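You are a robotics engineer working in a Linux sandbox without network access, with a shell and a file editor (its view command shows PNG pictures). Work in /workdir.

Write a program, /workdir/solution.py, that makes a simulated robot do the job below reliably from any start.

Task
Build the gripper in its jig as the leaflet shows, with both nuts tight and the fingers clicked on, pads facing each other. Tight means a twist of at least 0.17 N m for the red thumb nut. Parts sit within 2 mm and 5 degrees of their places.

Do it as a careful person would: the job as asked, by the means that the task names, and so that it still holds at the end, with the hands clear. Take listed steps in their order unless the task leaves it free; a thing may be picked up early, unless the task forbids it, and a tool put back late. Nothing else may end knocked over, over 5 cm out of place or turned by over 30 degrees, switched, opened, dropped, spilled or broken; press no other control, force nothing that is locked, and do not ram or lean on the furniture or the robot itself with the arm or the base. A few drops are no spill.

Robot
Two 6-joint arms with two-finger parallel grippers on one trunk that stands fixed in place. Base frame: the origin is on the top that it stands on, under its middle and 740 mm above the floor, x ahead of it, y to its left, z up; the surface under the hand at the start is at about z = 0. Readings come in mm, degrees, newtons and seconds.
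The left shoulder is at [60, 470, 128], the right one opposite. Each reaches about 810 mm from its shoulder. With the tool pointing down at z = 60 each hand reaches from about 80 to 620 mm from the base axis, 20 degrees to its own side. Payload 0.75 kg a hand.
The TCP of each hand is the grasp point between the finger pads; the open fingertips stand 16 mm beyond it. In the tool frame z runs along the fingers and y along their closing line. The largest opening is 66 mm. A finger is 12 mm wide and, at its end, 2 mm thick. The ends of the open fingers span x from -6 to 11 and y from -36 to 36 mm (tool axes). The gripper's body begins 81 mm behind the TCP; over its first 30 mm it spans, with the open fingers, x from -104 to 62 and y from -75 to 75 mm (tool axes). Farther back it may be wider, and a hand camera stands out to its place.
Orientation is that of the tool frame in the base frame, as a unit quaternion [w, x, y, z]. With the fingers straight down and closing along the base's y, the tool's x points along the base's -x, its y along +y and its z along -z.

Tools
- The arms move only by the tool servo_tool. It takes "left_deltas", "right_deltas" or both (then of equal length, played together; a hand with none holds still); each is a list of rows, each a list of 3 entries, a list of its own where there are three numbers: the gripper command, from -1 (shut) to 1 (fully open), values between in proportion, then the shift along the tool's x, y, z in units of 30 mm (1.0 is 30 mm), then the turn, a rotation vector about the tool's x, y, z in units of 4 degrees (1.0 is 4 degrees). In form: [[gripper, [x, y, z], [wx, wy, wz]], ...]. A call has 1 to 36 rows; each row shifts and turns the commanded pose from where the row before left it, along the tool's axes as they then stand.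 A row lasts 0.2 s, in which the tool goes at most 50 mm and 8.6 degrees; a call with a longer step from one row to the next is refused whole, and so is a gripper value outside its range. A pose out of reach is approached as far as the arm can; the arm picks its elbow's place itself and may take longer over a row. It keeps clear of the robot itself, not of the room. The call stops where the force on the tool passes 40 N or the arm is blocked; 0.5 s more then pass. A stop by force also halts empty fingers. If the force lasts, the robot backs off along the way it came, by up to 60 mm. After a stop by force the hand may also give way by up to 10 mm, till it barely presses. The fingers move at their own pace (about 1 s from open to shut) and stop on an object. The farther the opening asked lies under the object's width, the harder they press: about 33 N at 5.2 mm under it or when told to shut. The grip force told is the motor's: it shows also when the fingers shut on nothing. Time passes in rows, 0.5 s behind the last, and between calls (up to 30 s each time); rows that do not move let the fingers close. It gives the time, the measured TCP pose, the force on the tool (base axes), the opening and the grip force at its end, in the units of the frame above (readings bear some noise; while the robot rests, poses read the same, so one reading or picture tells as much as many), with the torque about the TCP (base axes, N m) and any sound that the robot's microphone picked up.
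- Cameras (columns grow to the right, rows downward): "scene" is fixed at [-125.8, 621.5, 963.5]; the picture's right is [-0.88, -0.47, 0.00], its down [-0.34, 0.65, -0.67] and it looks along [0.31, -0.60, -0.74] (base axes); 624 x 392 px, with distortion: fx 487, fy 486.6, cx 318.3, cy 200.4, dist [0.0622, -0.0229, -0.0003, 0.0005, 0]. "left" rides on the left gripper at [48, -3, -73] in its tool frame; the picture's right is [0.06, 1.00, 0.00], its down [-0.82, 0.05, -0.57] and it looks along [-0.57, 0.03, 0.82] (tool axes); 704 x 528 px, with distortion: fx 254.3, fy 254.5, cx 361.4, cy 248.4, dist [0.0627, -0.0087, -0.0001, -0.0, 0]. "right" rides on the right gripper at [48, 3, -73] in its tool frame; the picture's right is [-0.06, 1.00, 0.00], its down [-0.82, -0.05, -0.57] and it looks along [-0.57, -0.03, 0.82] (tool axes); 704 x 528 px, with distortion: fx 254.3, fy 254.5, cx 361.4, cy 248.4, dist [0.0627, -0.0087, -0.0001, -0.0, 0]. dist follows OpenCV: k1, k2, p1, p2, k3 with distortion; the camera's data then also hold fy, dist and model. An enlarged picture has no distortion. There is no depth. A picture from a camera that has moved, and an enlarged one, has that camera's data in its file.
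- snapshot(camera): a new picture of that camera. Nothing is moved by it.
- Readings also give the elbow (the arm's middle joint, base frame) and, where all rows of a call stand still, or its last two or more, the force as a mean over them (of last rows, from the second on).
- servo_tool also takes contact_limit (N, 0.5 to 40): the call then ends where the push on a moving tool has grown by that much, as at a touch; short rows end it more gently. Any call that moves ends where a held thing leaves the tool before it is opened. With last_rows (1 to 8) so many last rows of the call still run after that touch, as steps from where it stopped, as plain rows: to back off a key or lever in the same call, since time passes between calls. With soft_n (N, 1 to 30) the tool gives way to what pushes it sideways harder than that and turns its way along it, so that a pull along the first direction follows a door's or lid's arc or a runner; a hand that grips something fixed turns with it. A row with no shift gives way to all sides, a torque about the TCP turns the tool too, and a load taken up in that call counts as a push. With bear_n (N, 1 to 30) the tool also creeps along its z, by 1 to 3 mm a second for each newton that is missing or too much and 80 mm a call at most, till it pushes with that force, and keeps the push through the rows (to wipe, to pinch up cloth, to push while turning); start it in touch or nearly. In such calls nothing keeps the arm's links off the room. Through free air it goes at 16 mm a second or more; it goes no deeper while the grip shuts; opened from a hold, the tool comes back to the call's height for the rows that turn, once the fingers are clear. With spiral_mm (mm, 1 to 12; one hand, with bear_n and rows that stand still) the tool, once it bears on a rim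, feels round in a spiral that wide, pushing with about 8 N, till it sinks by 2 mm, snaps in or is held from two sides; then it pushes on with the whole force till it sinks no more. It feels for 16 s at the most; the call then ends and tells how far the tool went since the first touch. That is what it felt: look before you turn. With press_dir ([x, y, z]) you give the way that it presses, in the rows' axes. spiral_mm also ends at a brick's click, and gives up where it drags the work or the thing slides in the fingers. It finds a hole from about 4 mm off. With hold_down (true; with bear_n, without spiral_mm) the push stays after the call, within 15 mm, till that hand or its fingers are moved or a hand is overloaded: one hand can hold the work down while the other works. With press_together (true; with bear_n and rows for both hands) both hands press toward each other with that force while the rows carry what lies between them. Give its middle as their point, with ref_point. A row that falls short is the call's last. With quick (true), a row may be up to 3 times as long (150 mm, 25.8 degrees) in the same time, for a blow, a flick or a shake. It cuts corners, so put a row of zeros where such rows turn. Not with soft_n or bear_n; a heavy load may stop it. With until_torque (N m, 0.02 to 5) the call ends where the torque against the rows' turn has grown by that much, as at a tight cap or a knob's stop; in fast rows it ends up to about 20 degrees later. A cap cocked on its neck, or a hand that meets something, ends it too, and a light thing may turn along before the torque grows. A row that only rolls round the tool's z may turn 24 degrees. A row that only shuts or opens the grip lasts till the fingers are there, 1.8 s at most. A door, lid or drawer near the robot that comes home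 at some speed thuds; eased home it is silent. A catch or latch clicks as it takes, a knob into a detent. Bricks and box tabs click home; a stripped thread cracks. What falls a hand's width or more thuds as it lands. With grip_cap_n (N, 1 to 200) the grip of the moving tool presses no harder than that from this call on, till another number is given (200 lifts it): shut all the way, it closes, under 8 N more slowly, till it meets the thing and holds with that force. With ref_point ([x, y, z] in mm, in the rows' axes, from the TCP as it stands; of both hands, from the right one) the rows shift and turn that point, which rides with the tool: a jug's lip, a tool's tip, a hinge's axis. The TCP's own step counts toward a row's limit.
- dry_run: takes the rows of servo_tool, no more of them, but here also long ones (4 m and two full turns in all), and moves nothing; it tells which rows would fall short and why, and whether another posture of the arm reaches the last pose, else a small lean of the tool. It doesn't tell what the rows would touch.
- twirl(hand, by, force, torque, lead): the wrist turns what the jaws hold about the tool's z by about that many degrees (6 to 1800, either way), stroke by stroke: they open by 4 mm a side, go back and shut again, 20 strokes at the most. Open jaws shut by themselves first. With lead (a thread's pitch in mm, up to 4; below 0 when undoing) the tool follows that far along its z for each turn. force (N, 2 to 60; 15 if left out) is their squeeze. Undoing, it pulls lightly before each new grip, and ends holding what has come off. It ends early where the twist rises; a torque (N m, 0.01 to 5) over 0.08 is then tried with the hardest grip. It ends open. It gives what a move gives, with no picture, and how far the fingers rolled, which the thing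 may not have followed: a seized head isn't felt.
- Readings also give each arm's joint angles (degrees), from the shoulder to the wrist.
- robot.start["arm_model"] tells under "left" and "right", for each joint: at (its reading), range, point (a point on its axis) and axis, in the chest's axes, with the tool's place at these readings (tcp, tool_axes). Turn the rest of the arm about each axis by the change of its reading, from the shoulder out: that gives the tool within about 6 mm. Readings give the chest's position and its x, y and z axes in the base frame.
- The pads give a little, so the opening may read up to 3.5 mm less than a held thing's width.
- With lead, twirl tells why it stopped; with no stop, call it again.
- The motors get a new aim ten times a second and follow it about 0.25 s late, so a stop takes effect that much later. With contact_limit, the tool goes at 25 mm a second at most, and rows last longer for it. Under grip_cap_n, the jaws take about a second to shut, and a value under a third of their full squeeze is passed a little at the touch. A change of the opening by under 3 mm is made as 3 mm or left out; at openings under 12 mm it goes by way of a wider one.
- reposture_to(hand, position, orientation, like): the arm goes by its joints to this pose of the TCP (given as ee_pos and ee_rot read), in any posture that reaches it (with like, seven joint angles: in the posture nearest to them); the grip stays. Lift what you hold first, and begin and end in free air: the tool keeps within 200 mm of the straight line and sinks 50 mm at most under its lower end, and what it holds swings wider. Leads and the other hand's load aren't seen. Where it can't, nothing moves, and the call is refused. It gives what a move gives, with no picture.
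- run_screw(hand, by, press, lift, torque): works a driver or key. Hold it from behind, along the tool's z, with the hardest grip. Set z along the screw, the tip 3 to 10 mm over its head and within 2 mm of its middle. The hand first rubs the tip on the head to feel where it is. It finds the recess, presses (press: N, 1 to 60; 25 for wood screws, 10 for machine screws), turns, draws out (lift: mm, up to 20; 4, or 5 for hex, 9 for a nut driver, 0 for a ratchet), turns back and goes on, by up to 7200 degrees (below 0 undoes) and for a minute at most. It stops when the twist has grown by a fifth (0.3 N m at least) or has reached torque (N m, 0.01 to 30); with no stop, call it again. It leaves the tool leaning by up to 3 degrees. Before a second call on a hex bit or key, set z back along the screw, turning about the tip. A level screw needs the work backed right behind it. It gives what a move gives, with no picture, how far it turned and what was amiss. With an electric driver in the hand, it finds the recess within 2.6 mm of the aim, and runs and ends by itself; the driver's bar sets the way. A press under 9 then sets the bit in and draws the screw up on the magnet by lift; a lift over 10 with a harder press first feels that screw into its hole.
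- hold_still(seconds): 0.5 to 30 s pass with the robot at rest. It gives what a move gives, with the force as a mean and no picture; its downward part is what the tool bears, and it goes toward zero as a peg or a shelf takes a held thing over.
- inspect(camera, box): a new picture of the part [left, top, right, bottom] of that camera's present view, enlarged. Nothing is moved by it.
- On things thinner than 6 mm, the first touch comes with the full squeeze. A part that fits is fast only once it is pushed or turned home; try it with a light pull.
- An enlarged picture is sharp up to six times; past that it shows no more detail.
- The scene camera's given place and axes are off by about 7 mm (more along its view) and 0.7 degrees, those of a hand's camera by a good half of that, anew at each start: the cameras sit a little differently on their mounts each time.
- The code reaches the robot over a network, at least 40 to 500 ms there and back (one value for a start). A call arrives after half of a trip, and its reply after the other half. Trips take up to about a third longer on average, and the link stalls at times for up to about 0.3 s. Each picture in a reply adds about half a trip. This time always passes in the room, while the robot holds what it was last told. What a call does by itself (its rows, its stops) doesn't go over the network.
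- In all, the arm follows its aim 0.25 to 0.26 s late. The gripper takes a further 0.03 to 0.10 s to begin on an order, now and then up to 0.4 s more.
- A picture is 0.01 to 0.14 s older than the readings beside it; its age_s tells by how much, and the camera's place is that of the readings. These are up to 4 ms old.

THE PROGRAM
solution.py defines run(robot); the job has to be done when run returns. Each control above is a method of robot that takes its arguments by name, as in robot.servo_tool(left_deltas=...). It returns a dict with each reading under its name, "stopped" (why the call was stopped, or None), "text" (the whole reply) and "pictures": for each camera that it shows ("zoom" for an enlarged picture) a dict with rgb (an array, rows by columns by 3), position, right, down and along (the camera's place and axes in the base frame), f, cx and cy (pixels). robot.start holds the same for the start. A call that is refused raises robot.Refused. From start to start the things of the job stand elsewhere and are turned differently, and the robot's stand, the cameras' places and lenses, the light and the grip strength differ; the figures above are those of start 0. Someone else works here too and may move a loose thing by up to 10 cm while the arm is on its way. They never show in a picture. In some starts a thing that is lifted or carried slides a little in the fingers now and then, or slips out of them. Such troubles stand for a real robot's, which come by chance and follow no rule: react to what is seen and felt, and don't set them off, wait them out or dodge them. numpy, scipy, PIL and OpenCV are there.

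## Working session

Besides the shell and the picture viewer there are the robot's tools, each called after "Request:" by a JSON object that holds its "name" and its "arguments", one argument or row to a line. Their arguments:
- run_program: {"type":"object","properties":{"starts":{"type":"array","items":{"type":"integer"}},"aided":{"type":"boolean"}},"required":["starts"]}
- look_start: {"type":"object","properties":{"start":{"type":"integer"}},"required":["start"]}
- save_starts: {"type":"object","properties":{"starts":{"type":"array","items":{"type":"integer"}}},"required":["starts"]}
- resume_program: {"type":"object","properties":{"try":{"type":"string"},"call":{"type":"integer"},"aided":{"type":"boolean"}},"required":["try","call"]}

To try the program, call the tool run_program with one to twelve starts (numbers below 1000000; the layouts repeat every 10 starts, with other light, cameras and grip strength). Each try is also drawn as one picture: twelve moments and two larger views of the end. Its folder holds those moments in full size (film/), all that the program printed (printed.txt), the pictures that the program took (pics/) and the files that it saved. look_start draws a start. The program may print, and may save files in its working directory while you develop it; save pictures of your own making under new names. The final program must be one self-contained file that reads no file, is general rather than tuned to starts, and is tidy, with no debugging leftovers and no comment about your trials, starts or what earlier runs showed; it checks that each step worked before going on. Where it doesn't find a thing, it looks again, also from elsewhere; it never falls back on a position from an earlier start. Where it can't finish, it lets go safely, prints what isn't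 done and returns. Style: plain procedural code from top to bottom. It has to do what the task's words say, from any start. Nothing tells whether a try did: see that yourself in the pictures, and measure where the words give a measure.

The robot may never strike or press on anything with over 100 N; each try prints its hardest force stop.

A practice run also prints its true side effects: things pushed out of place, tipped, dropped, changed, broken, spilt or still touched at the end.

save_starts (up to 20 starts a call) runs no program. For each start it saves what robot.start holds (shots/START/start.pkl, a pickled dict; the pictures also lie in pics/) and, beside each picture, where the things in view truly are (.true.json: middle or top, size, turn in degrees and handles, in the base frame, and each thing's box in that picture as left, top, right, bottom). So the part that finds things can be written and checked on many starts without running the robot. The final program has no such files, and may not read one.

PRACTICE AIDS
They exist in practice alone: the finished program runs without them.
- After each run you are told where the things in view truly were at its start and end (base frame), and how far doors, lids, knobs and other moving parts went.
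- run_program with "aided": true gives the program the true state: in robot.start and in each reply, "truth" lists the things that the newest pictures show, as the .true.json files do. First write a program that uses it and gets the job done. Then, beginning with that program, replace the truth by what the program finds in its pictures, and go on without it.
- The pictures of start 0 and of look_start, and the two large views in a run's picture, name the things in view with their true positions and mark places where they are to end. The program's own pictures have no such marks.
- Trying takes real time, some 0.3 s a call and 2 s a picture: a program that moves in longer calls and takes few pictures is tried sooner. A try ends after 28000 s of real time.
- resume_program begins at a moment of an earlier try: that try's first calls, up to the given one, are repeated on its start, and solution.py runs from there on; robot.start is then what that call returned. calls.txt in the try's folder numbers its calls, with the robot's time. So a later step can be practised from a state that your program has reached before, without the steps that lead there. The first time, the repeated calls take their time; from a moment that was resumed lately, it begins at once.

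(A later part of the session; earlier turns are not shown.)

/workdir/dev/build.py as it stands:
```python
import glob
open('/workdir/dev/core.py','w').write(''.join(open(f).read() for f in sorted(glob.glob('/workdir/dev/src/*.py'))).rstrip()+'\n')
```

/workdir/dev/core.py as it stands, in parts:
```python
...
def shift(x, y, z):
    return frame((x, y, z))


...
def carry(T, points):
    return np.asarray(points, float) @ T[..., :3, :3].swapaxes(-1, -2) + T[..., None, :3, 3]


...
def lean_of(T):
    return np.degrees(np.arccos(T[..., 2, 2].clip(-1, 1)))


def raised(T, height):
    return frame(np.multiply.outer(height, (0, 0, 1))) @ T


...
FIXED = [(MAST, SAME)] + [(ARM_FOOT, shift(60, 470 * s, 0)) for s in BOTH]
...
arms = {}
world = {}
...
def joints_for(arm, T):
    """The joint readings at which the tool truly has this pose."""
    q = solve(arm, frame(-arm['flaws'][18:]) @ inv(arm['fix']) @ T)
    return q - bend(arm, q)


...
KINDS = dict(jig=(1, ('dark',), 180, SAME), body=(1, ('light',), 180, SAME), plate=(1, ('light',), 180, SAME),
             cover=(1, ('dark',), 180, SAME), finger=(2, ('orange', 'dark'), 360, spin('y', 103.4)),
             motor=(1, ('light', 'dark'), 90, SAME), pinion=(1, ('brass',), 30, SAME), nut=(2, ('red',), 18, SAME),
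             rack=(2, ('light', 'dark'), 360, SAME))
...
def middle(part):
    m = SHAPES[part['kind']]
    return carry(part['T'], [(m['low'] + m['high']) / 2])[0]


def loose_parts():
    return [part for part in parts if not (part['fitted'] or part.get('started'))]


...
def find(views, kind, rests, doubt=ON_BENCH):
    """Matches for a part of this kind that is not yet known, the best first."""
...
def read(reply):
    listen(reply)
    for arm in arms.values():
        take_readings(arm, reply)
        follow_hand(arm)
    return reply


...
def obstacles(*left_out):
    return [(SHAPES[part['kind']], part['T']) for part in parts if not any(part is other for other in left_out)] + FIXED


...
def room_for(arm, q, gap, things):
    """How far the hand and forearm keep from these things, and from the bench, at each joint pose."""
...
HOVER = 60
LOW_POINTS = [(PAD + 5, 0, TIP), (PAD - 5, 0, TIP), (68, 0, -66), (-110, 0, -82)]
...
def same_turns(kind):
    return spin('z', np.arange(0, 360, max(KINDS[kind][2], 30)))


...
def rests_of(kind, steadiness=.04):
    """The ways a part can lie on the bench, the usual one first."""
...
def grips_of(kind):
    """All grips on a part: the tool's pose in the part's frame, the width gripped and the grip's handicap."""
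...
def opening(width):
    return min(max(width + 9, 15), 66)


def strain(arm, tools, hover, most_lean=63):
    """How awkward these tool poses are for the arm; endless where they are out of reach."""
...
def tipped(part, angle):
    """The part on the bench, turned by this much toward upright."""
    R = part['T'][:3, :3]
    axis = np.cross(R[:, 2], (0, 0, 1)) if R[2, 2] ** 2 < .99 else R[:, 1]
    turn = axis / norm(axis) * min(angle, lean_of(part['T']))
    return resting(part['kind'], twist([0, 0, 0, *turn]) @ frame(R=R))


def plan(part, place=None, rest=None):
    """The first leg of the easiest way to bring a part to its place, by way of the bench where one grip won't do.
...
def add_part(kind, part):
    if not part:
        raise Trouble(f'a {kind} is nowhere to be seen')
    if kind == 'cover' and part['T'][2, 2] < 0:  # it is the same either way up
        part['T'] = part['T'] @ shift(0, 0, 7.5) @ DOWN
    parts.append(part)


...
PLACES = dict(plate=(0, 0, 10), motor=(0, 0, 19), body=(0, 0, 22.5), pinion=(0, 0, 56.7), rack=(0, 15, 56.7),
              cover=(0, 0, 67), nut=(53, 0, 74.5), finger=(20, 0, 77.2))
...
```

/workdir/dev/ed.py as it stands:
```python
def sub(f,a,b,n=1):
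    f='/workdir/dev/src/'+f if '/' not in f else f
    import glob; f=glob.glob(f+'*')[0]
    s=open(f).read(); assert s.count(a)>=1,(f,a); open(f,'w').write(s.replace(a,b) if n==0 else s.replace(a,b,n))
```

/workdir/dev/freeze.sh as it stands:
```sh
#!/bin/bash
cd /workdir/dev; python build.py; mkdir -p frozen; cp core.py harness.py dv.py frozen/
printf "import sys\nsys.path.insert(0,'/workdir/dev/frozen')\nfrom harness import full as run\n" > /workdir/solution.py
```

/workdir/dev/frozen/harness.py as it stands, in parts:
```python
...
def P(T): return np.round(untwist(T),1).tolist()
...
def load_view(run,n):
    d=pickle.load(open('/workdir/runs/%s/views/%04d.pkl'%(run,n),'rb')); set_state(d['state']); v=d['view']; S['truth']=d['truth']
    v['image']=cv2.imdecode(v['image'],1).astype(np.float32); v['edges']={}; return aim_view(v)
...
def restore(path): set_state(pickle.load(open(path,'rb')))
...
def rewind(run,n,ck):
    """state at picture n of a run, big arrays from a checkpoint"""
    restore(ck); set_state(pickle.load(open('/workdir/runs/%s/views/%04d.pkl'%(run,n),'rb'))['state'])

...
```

View /workdir/v/a.png

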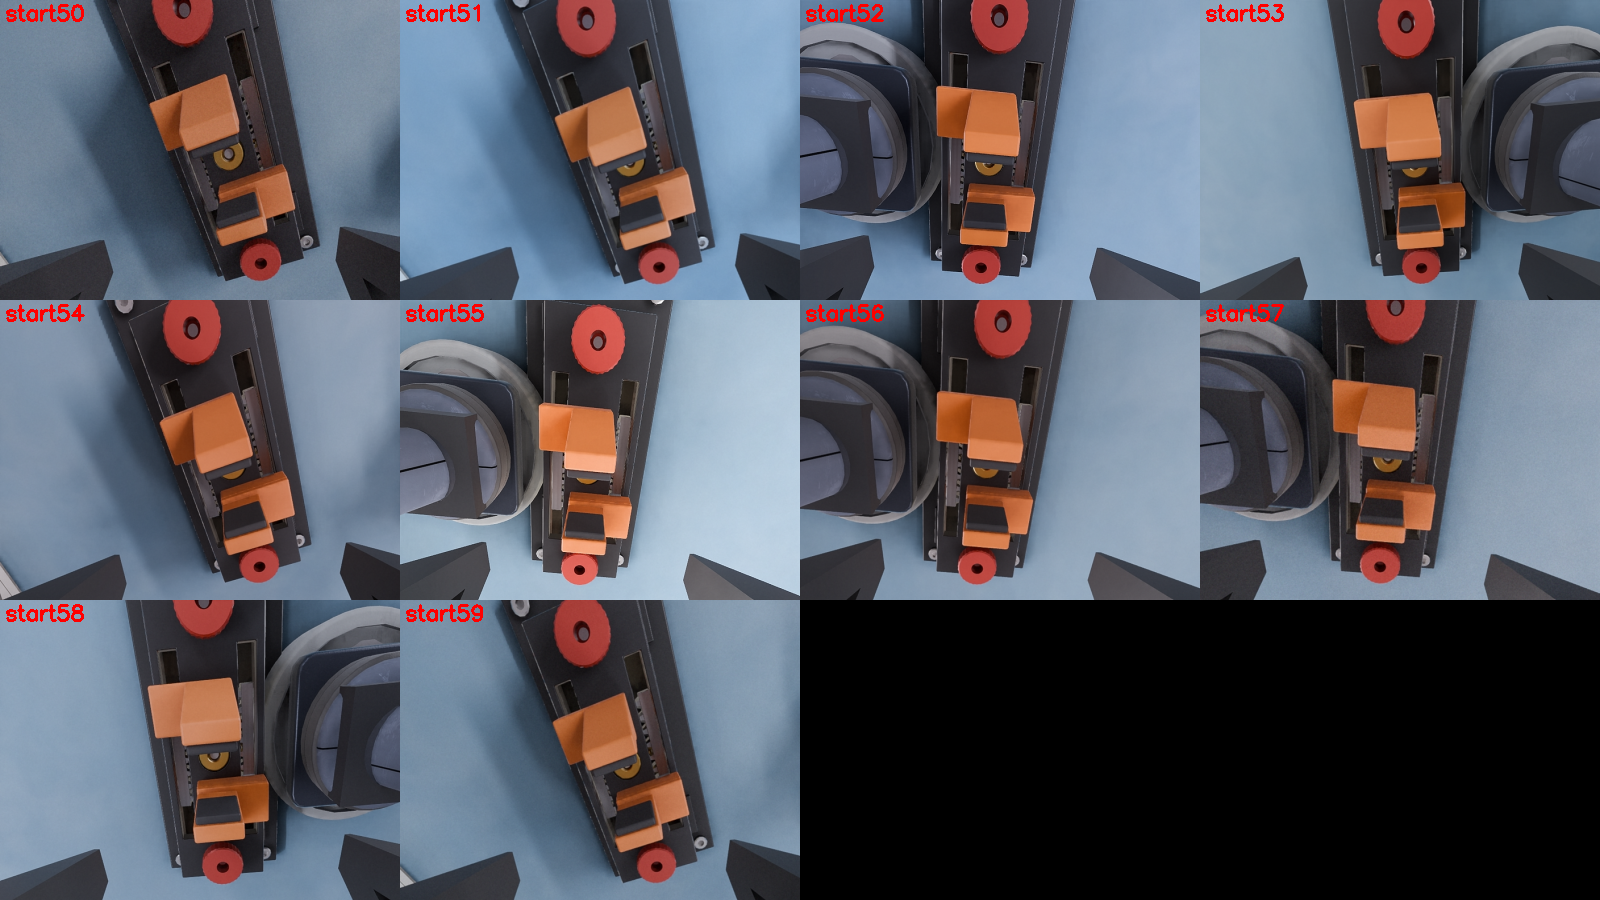

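```bash
cd /workdir/runs; grep -h "tighten ->" 034_*/out.txt 035_*/out.txt 036_*/out.txt | awk '{printf "%s/%s ", $5,$7} END{print ""}'; grep -n "roll ->\|tighten" 035_start33/out.txt | sed -n 1,48p | cut -c1-110
```

```text
0.32/10 0.35/20 0.30/37 0.36/19 0.33/9 0.29/38 0.32/34 0.32/10 0.28/38 0.26/39 0.30/36 0.30/38 0.31/19 0.31/28 0.36/37 0.32/10 0.31/37 0.33/10 0.31/30 0.32/4 0.36/37 0.37/7 0.33/15 0.35/16 0.27/37 0.32/7 0.31/19 0.32/25 0.31/19 0.30/37 0.31/16 0.27/38 0.33/4 0.37/10 0.31/33 0.31/6 0.36/37 0.35/10 0.31/22 0.32/4 
298:553 1072s  free_roll -> 195 
307:569 1106s  roll -> q6 32 T 0.09 gap 20.4 tip [52.92, -1.14, 85.93] 
308:573 1110s  free_roll -> 190 
312:584 1133s  roll -> q6 30 T 0.04 gap 20.8 tip [53.33, -0.43, 78.41] 
314:588 1141s  roll -> q6 30 T 0.06 gap 20.6 tip [53.25, -0.6, 78.8] 
316:592 1150s  roll -> q6 30 T 0.02 gap 20.4 tip [53.44, -0.64, 78.91] 
318:597 1159s  roll -> q6 30 T 0.04 gap 20.8 tip [53.24, -0.68, 79.29] 
320:602 1168s  roll -> q6 30 T 0.04 gap 20.8 tip [54.02, -0.68, 79.97] 
322:608 1179s  roll -> q6 30 T 0.00 gap 20.4 tip [53.45, -0.77, 79.37] 
324:613 1189s  roll -> q6 30 T 0.03 gap 20.6 tip [53.41, -0.65, 79.45] 
326:624 1207s  roll -> q6 30 T 0.06 gap 20.8 tip [53.87, -0.13, 79.12] 
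328:628 1215s  roll -> q6 30 T 0.06 gap 20.4 tip [53.7, -0.02, 79.41] 
330:632 1223s  roll -> q6 30 T 0.02 gap 20.6 tip [53.46, -0.11, 79.52] 
333:636 1230s  roll -> q6 -59 T -0.12 gap 20.6 tip [53.44, 0.17, 79.62] 
335:642 1237s   roll -> q6 -155 T 0.13 gap 21.0 tip [52.99, -0.04, 79.18] 
336:643 1238s   roll -> q6 -152 T 0.20 gap 21.0 tip [52.99, -0.02, 79.18] 
337:644 1239s   roll -> q6 -149 T 0.15 gap 20.8 tip [52.77, 0.06, 79.09] 
338:645 1240s   roll -> q6 -146 T 0.16 gap 20.8 tip [52.87, 0.07, 79.08] 
339:646 1241s   roll -> q6 -142 T 0.00 gap 20.6 tip [52.76, 0.25, 79.09] 
340:647 1242s   roll -> q6 -139 T 0.12 gap 20.4 tip [52.75, 0.39, 79.09] 
341:648 1243s   roll -> q6 -137 T 0.19 gap 20.4 tip [52.87, 0.26, 79.09] 
342:649 1244s   roll -> q6 -134 T 0.25 gap 20.4 tip [52.88, 0.25, 78.99] 
343:650 1244s   roll -> q6 -131 T 0.23 gap 20.4 tip [52.86, 0.24, 79.0] 
344:651 1245s   roll -> q6 -128 T 0.23 gap 20.4 tip [52.86, 0.35, 78.99] 
345:652 1246s   roll -> q6 -126 T 0.25 gap 20.4 tip [52.84, 0.36, 79.0] 
346:653 1247s   roll -> q6 -122 T 0.27 gap 20.4 tip [52.88, 0.39, 78.99] 
347:654 1248s  tighten -> 0.27 q6 37 
349:659 1254s   roll -> q6 -155 T 0.23 gap 20.4 tip [52.94, 0.21, 79.42] 
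350:660 1254s   roll -> q6 -152 T 0.32 gap 20.4 tip [52.83, 0.22, 79.12] 
351:661 1255s  tighten -> 0.32 q6 7 
361:689 1297s  free_roll -> 190 
370:705 1328s  roll -> q6 161 T 0.07 gap 20.8 tip [-53.88, -0.29, 86.16] 
371:709 1332s  free_roll -> 190 
375:719 1354s  roll -> q6 159 T 0.05 gap 20.4 tip [-53.52, -0.59, 78.61] 
377:723 1362s  roll -> q6 159 T 0.03 gap 20.8 tip [-53.34, -0.33, 78.7] 
379:729 1372s  roll -> q6 159 T 0.10 gap 20.6 tip [-53.66, -0.67, 79.02] 
381:733 1380s  roll -> q6 159 T 0.04 gap 20.4 tip [-53.96, -0.57, 78.72] 
383:737 1388s  roll -> q6 159 T -0.01 gap 20.8 tip [-53.72, -0.79, 78.81] 
385:741 1396s  roll -> q6 159 T 0.04 gap 20.8 tip [-53.92, -0.79, 78.91] 
387:745 1404s  roll -> q6 159 T -0.01 gap 20.4 tip [-53.72, -0.5, 78.91] 
389:749 1411s  roll -> q6 159 T 0.04 gap 20.6 tip [-53.93, -0.84, 78.93] 
391:753 1420s  roll -> q6 159 T 0.06 gap 20.8 tip [-53.31, -0.16, 79.1] 
393:757 1428s  roll -> q6 159 T 0.03 gap 20.6 tip [-53.62, -0.4, 78.92] 
396:761 1435s  roll -> q6 68 T -0.18 gap 20.4 tip [-53.39, -0.08, 79.58] 
398:768 1444s   roll -> q6 -26 T 0.13 gap 20.6 tip [-52.61, -0.35, 78.93] 
399:769 1445s   roll -> q6 -23 T 0.20 gap 20.4 tip [-52.49, -0.37, 78.93] 
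400:770 1446s   roll -> q6 -19 T 0.21 gap 20.4 tip [-52.49, -0.43, 78.95] 
401:771 1447s   roll -> q6 -16 T 0.25 gap 20.4 tip [-52.38, -0.34, 78.85] 
```

```bash
cd /workdir; cat > dev/strip.py <<'EOF'
import sys,glob,cv2,numpy as np
d='/workdir/runs/'+sys.argv[1]; a,b=int(sys.argv[2]),int(sys.argv[3]); W=int(sys.argv[4]) if len(sys.argv)>4 else 260; C=1560//W
F=sorted(glob.glob(d+'/pics/*_zoom.png'),key=lambda s:int(s.split('/')[-1].split('_')[0])); ims=[]
for f in F[a:b]:
    im=cv2.resize(cv2.imread(f),(W,W*3//4),interpolation=cv2.INTER_AREA); cv2.putText(im,f.split('/')[-1][:-9],(5,18),0,.6,(0,0,255),2); ims.append(im)
while len(ims)%C: ims.append(ims[0]*0)
cv2.imwrite('/workdir/v/a.png',np.vstack([np.hstack(ims[i:i+C]) for i in range(0,len(ims),C)])); print(len(F))
EOF
python dev/strip.py 037_start56 22 52
```

```text
181
```

View /workdir/v/a.png

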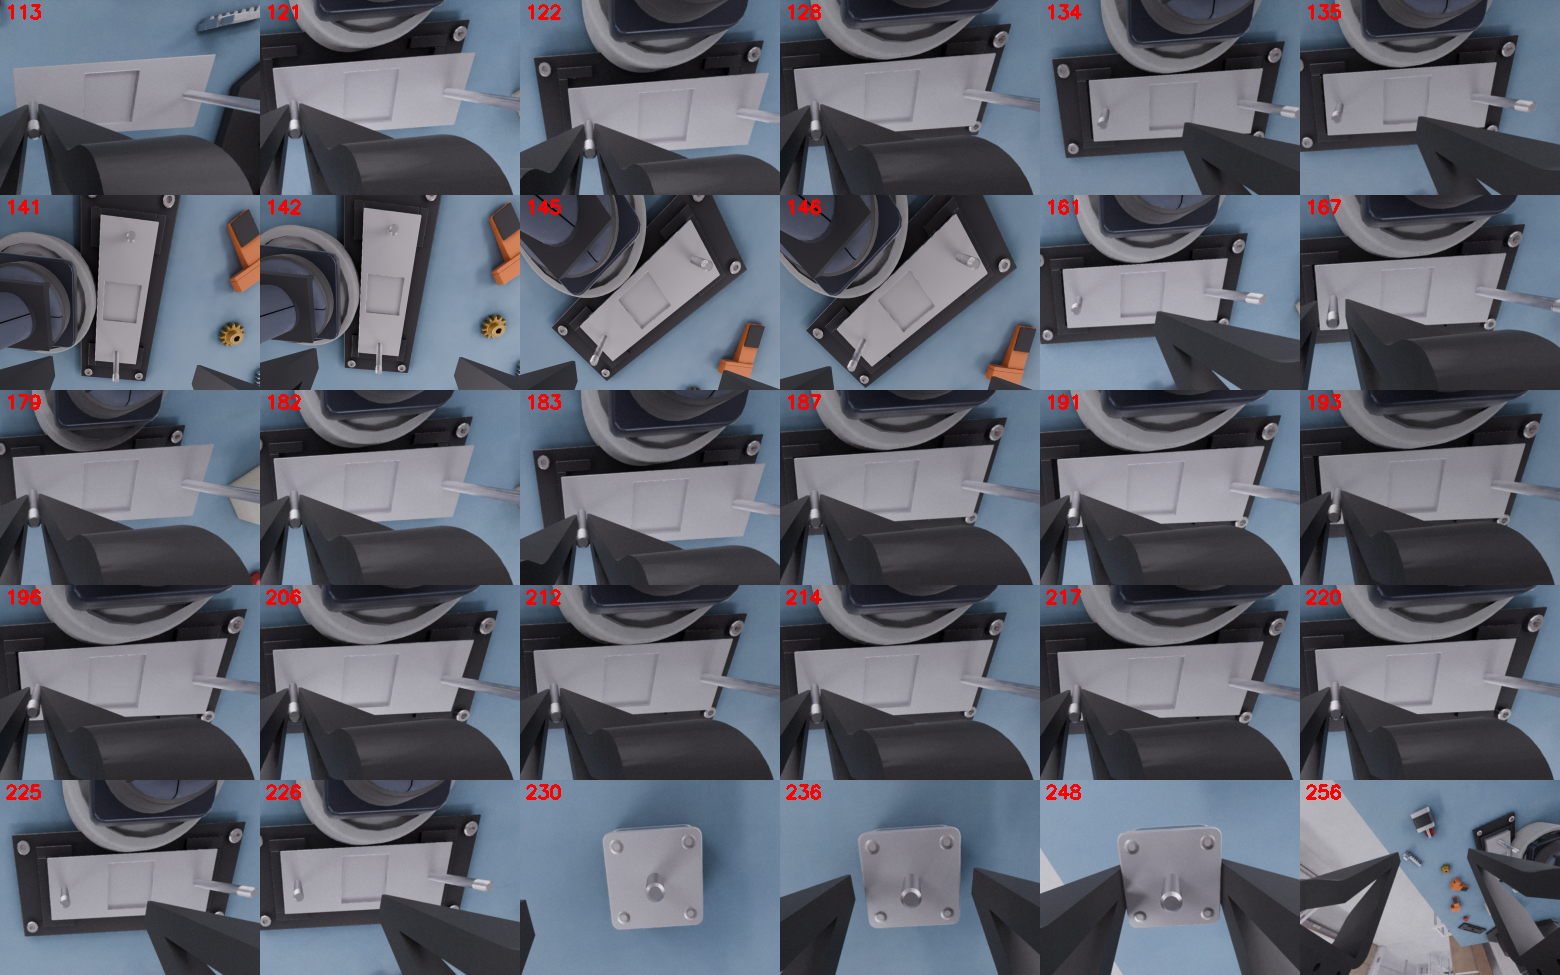

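```bash
cd /workdir/runs; for f in 0[23]*/out.txt; do grep -n "held thing left" $f | grep "servo_tool" | while IFS=: read n rest; do p=$(head -$n $f | grep "plan ->" | tail -1 | awk '{print $5}'); s=$(head -$((n-1)) $f | tail -1 | awk '{print $3,$4}'); nx=$(tail -n +$n $f | grep -m1 -E "seek(_askew)? -> [a-z]+ \[" | cut -c1-75); echo "$(dirname $f) $(echo $rest | cut -c1-60) | $p | prev: $s | $nx"; done; done | cut -c1-230; ls -d 0[23]*| wc -l
```

```text
027_start0 510 810s ! servo_tool stopped in row 4 (left hand): the held | nut | prev: anchor -> | 576 904s seek -> nut [203.0, 53.0, 11.0] 0.76 est-truth [ 16.9  33.5 -83.1]
033_start11 158 313s ! servo_tool stopped in row 5 (left hand): the held | plate | prev: settle 7 | 164 322s  seek -> plate [53.0, 171.0, 36.0] 0.87 est-truth [-0.   2.5 -0.3]
033_start11 176 348s ! servo_tool stopped in row 6 (left hand): the held | plate | prev: settle 1 | 182 356s  seek -> plate [54.0, 175.0, 36.0] 0.87 est-truth [ 0.7  2.1 -0.3]
034_start21 302 566s ! servo_tool stopped in row 6 (right hand): the hel | pinion | prev: settle 2 | 312 583s  seek -> pinion [81.0, 51.0, 9.0] 0.82 est-truth [ 0.1  1.2 -0.8] 
034_start22 329 603s ! servo_tool stopped in row 6 (right hand): the hel | rack | prev: settle 6 | 335 611s  seek -> rack [130.0, -291.0, 5.0] 0.76 est-truth [ 1.4  1.6 -0.2]
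034_start23 104 241s ! servo_tool stopped in row 4 (right hand): the hel | plate | prev: see_hold -> | 
034_start25 87 182s ! servo_tool stopped in row 5 (right hand): the held | plate | prev: settle 3 | 93 188s  seek -> plate [9.0, -162.0, 36.0] 0.80 est-truth [4.4 0.4 0.1] yaw
034_start25 362 623s ! servo_tool stopped in row 6 (left hand): the held | cover | prev: insert  | 390 699s  seek -> cover [1.0, 155.0, 3.0] 0.83 est-truth [ 2.1 -0.6 -0.8] y
034_start26 97 200s ! servo_tool stopped in row 6 (right hand): the held | plate | prev: insert  | 
035_start34 104 249s ! servo_tool stopped in row 6 (left hand): the held | plate | prev: insert  | 
036_start40 329 760s ! servo_tool stopped in row 6 (right hand): the hel | pinion | prev: settle 7 | 344 811s  seek_askew -> pinion [169.0, -26.0, 76.0] 0.75 lean 0 est-truth [
036_start40 505 1142s ! servo_tool stopped in row 4 (right hand): the he | cover | prev: settle 3 | 511 1150s  seek -> cover [113.0, -265.0, 4.0] 0.90 lean 0 est-truth [-0.2  
036_start41 187 415s ! servo_tool stopped in row 7 (right hand): the hel | plate | prev: insert  | 202 471s  seek_askew -> plate [177.0, -39.0, 51.0] 0.77 lean 5 est-truth [2
55
```

```bash
cd /workdir/dev; python - <<'EOF'
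from harness import *
ims=[]
for run,n in (('41',487),('41',425),('42',447),('44',582),('49',564),('48',1157),('48',523),('49',276)):
    v=load_view('036_start'+run,n); im=cv2.resize(v['image'].astype(np.uint8),(400,300))[...,::-1].copy(); cv2.putText(im,'%s %d'%(run,n),(5,20),0,.7,(0,0,255),2); ims.append(im)
cv2.imwrite('/workdir/v/a.png',np.vstack([np.hstack(ims[:4]),np.hstack(ims[4:])]))
EOF
```

```text
(no output)
```

View /workdir/v/a.png

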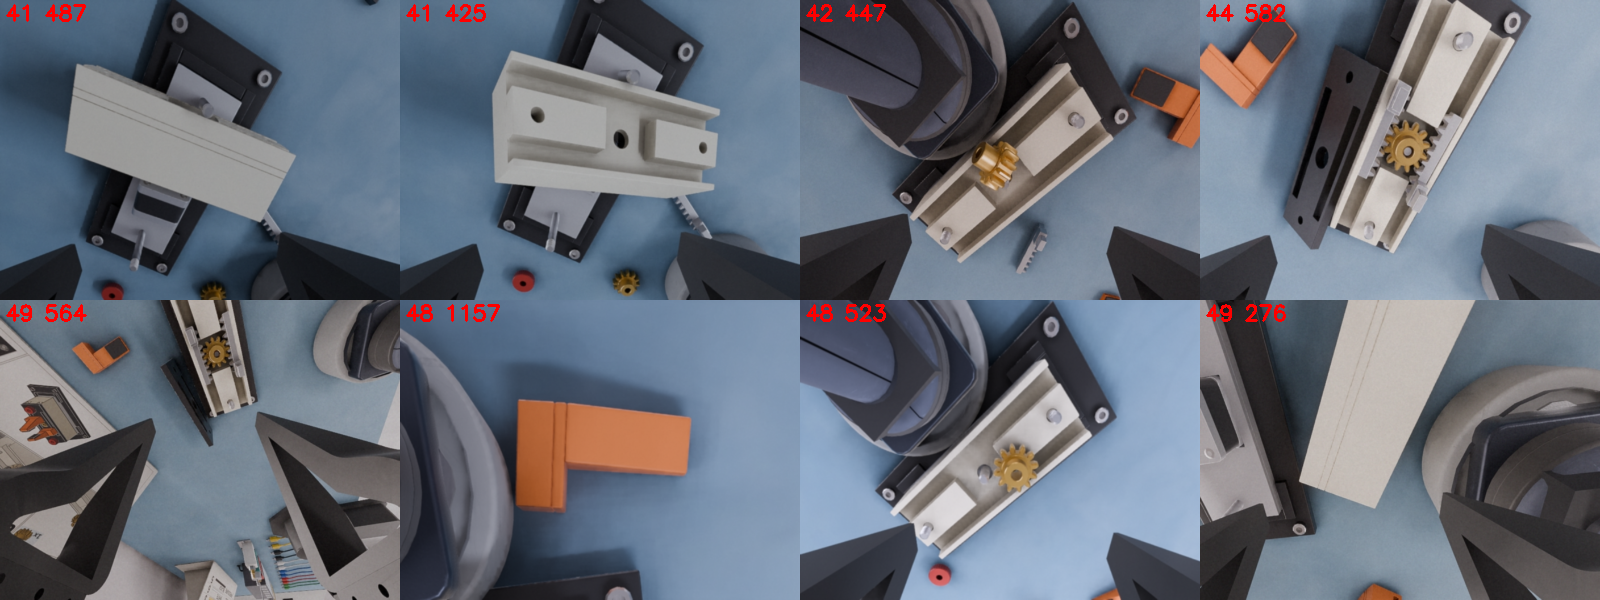

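```bash
cd /workdir/dev; python - <<'EOF'
from ed import sub
sub('h_', '''    body=[('y', 48, [(x, 0, 34) for x in (0, -18, 18, -36, 36)], (2, 14), 0), ('z', 44.5, [(0, 18, 22.25)], (3,), 5)],''',
'''    body=[('y', 48, [(x, 0, 34) for x in (0, -18, 18, -36, 36)], (2, 14), 0),
          ('z', 44.5, [(x, 18, 22.25) for x in (0, -30, 30, -48, 48)], (3,), 5)],''')
sub('h_', '''    cover=[('y', 48, [(x, 0, 4) for x in (0, -18, 18, -36, 36)], (-1, .8, 2.6), 0)],''',
'''    cover=[('y', 48, [(x, 0, 4) for x in (0, -18, 18, -36, 36)], (-1, .8, 2.6), 0),
           ('z', 7.5, [(0, 16, 3.75), (-48, 18, 3.75), (48, 18, 3.75)], (6,), 5)],''')
sub('k_', '''    for angle in (90, 78, 66) if lean_of(part['T']) > 45 else ():''', '''    for angle in (90, 78, 66, 30, 0) if lean_of(part['T']) > 20 else ():''')
EOF
python build.py; cat > t39.py <<'EOF'
from harness import *
import glob
class R:
    def dry_run(s,**k): return dict(text='every row is in reach')
core.robot=R(); core.make_way=lambda a:None
for run,n,kind in (('41',487,'body'),('42',447,'pinion'),('44',582,'cover'),('49',564,'cover'),('48',1157,'finger')):
    if sys.argv[1:] and run not in sys.argv[1:]: continue
    r='036_start'+run; V=sorted(int(f[-8:-4]) for f in glob.glob('/workdir/runs/%s/views/*'%r)); nx=[v for v in V if v>n]
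    if nx: rewind(r,nx[0],'/workdir/runs/%s/ck_survey.pkl'%r)
    else:
        restore('/workdir/runs/%s/ck_survey.pkl'%r); v=load_view(r,n); add_part(kind,find([v],kind,rests_of(kind))[0])
    for a in arms.values(): a['held']=None
    part=max((p for p in loose_parts() if p['kind']==kind),key=lambda p:abs(np.sin(np.radians(lean_of(p['T'])-lean_of(KINDS[kind][3])))))
    place=world['jig']@shift(*PLACES[kind]); print(run,kind,middle(part).round(),lean_of(part['T']).round(),len(grips_of(kind)))
    t=time.time(); leg=plan(part,place); print('  direct',leg and (leg[0]['hand'],leg[1]['width'],P(leg[3])),'%.0fs'%(time.time()-t))
    for a in () if leg else (90,78,66,30,0):
        t=time.time(); leg=plan(part,rest=tipped(part,a)); print('  ',a,leg and (leg[0]['hand'],leg[1]['width'],P(leg[3])),'%.0fs'%(time.time()-t))
        if leg: break
EOF
OPENBLAS_NUM_THREADS=1 python t39.py
```

```text
41 body [177. -75.  46.] 90.0 696
  direct ('right', 44.5, [299.1, 2.3, 65.0, -78.6, -62.8, -78.6]) 7s
42 pinion [62.  5. 73.] 72.0 248
  direct None 45s
   90 None 3s
   78 None 3s
   66 None 6s
   30 None 14s
   0 None 13s
44 cover [217. -18.  27.] 46.0 952
  direct None 3s
   90 None 1s
   78 None 1s
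   66 None 1s
   30 None 1s
   0 None 0s
49 cover [229.   7.  24.] 90.0 952
  direct None 5s
   90 None 1s
   78 None 1s
   66 None 1s
   30 ('right', 7.5, [299.6, -344.8, 20.9, 59.8, 3.3, 6.0]) 2s
48 finger [-7. 84.  9.] 89.0 581
  direct None 34s
   90 None 1s
   78 None 1s
   66 None 1s
   30 None 4s
   0 None 6s
```

```bash
cd /workdir/dev; cat > t40.py <<'EOF'
exec(open('t39.py').read().split("    place=")[0]+'''
    print(run,kind,P(part['T']))
    G=grips_of(kind); poses=part['T']@same_turns(kind); res=[]
    for arm in arms.values():
        tools=poses[:,None]@np.array([g['tool'] for g in G]); c=strain(arm,tools,HOVER-15); low=carry(tools,LOW_POINTS)[...,2].min(-1)
        for i,g in zip(*np.nonzero(np.isfinite(c))):
            q=joints_for(arm,raised(tools[i,g],HOVER*np.linspace(0,1,10)**2)); th,be=(r.min() for r in room_for(arm,q,opening(G[g]['width']),obstacles(part)))
            fx=room_for(arm,q,opening(G[g]['width']),FIXED)[0].min()
            res.append((round(min(th,be),1),round(th,1),round(be,1),round(fx,1),round(low[i,g],1),arm['hand'],G[g]['width'],round(180-lean_of(tools[i,g]))))
    print(len(res)); [print('   ',*r) for r in sorted(res,reverse=True)[:6]]
''')
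EOF
OPENBLAS_NUM_THREADS=1 python t40.py 42 44 48
```

```text
42 pinion [71.4, 6.6, 69.7, 23.4, -68.3, -12.8]
670
    1.1 1.1 66.3 7.8 70.0 right 26.4 11
    1.1 1.1 66.3 7.8 70.0 right 26.4 11
    1.1 1.1 66.3 7.8 70.0 left 26.4 11
    1.1 1.1 66.3 7.8 70.0 left 26.4 11
    1.1 1.1 65.3 21.5 69.0 right 26.4 16
    1.1 1.1 65.3 21.5 69.0 right 26.4 16
44 cover [214.0, -18.1, 24.1, 34.8, 37.3, 84.4]
0
48 finger [-18.8, 56.5, 8.5, -75.5, -63.7, -77.4]
70
    -9.2 -9.2 5.7 -9.2 5.8 left 18 17
    -10.5 -10.5 1.9 -10.5 1.9 left 18 17
    -10.8 -10.8 6.1 -10.8 6.2 right 18 5
    -11.6 -11.6 2.1 -11.6 2.2 right 18 5
    -14.2 -14.2 5.1 -14.2 5.2 left 18 17
    -15.4 -15.4 1.3 -15.4 1.3 left 18 17
```

```bash
cd /workdir/dev; python - <<'EOF'
from ed import sub
sub('h_', '''    return 8 / max(things, 1) if min(things, bench) > least else np.inf''', '''    things += 1.7 * part.get('askew', False)  # the jaws may brush what a fallen part lies on
    return 8 / max(things, 1) if min(things, bench) > least else np.inf''')
sub('h_', '''(np.abs(tools[..., 2, 1]) < .6)''', '''(np.abs(tools[..., 2, 1]) < .76)''')
EOF
python build.py; OPENBLAS_NUM_THREADS=1 python t39.py 42 44 49;  OPENBLAS_NUM_THREADS=1 python t40.py 44
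```

```text
42 pinion [62.  5. 73.] 72.0 248
  direct None 65s
   90 None 3s
   78 None 3s
   66 None 7s
   30 ('right', 26.4, [211.9, -167.4, 9.1, 13.7, -39.9, -14.1]) 10s
44 cover [217. -18.  27.] 46.0 952
  direct ('left', 48, [172.6, -52.0, 67.0, -0.0, -0.0, -90.1]) 31s
49 cover [229.   7.  24.] 90.0 952
  direct None 4s
   90 None 1s
   78 None 1s
   66 None 1s
   30 ('right', 7.5, [299.6, -344.8, 20.9, 59.8, 3.3, 6.0]) 2s
44 cover [214.0, -18.1, 24.1, 34.8, 37.3, 84.4]
671
    10.0 10.0 26.0 39.6 32.9 left 7.5 50
    10.0 10.0 26.0 36.3 32.9 left 7.5 50
    9.5 9.5 25.9 38.0 32.8 left 7.5 55
    8.1 8.1 26.4 27.3 33.3 right 7.5 46
    8.1 8.1 26.4 27.3 33.3 left 7.5 46
    2.1 2.1 2.5 64.0 24.3 left 48 57
```

```bash
cd /workdir/dev; ./freeze.sh; cat ../solution.py
```

```text
import sys
sys.path.insert(0,'/workdir/dev/frozen')
from harness import full as run
```

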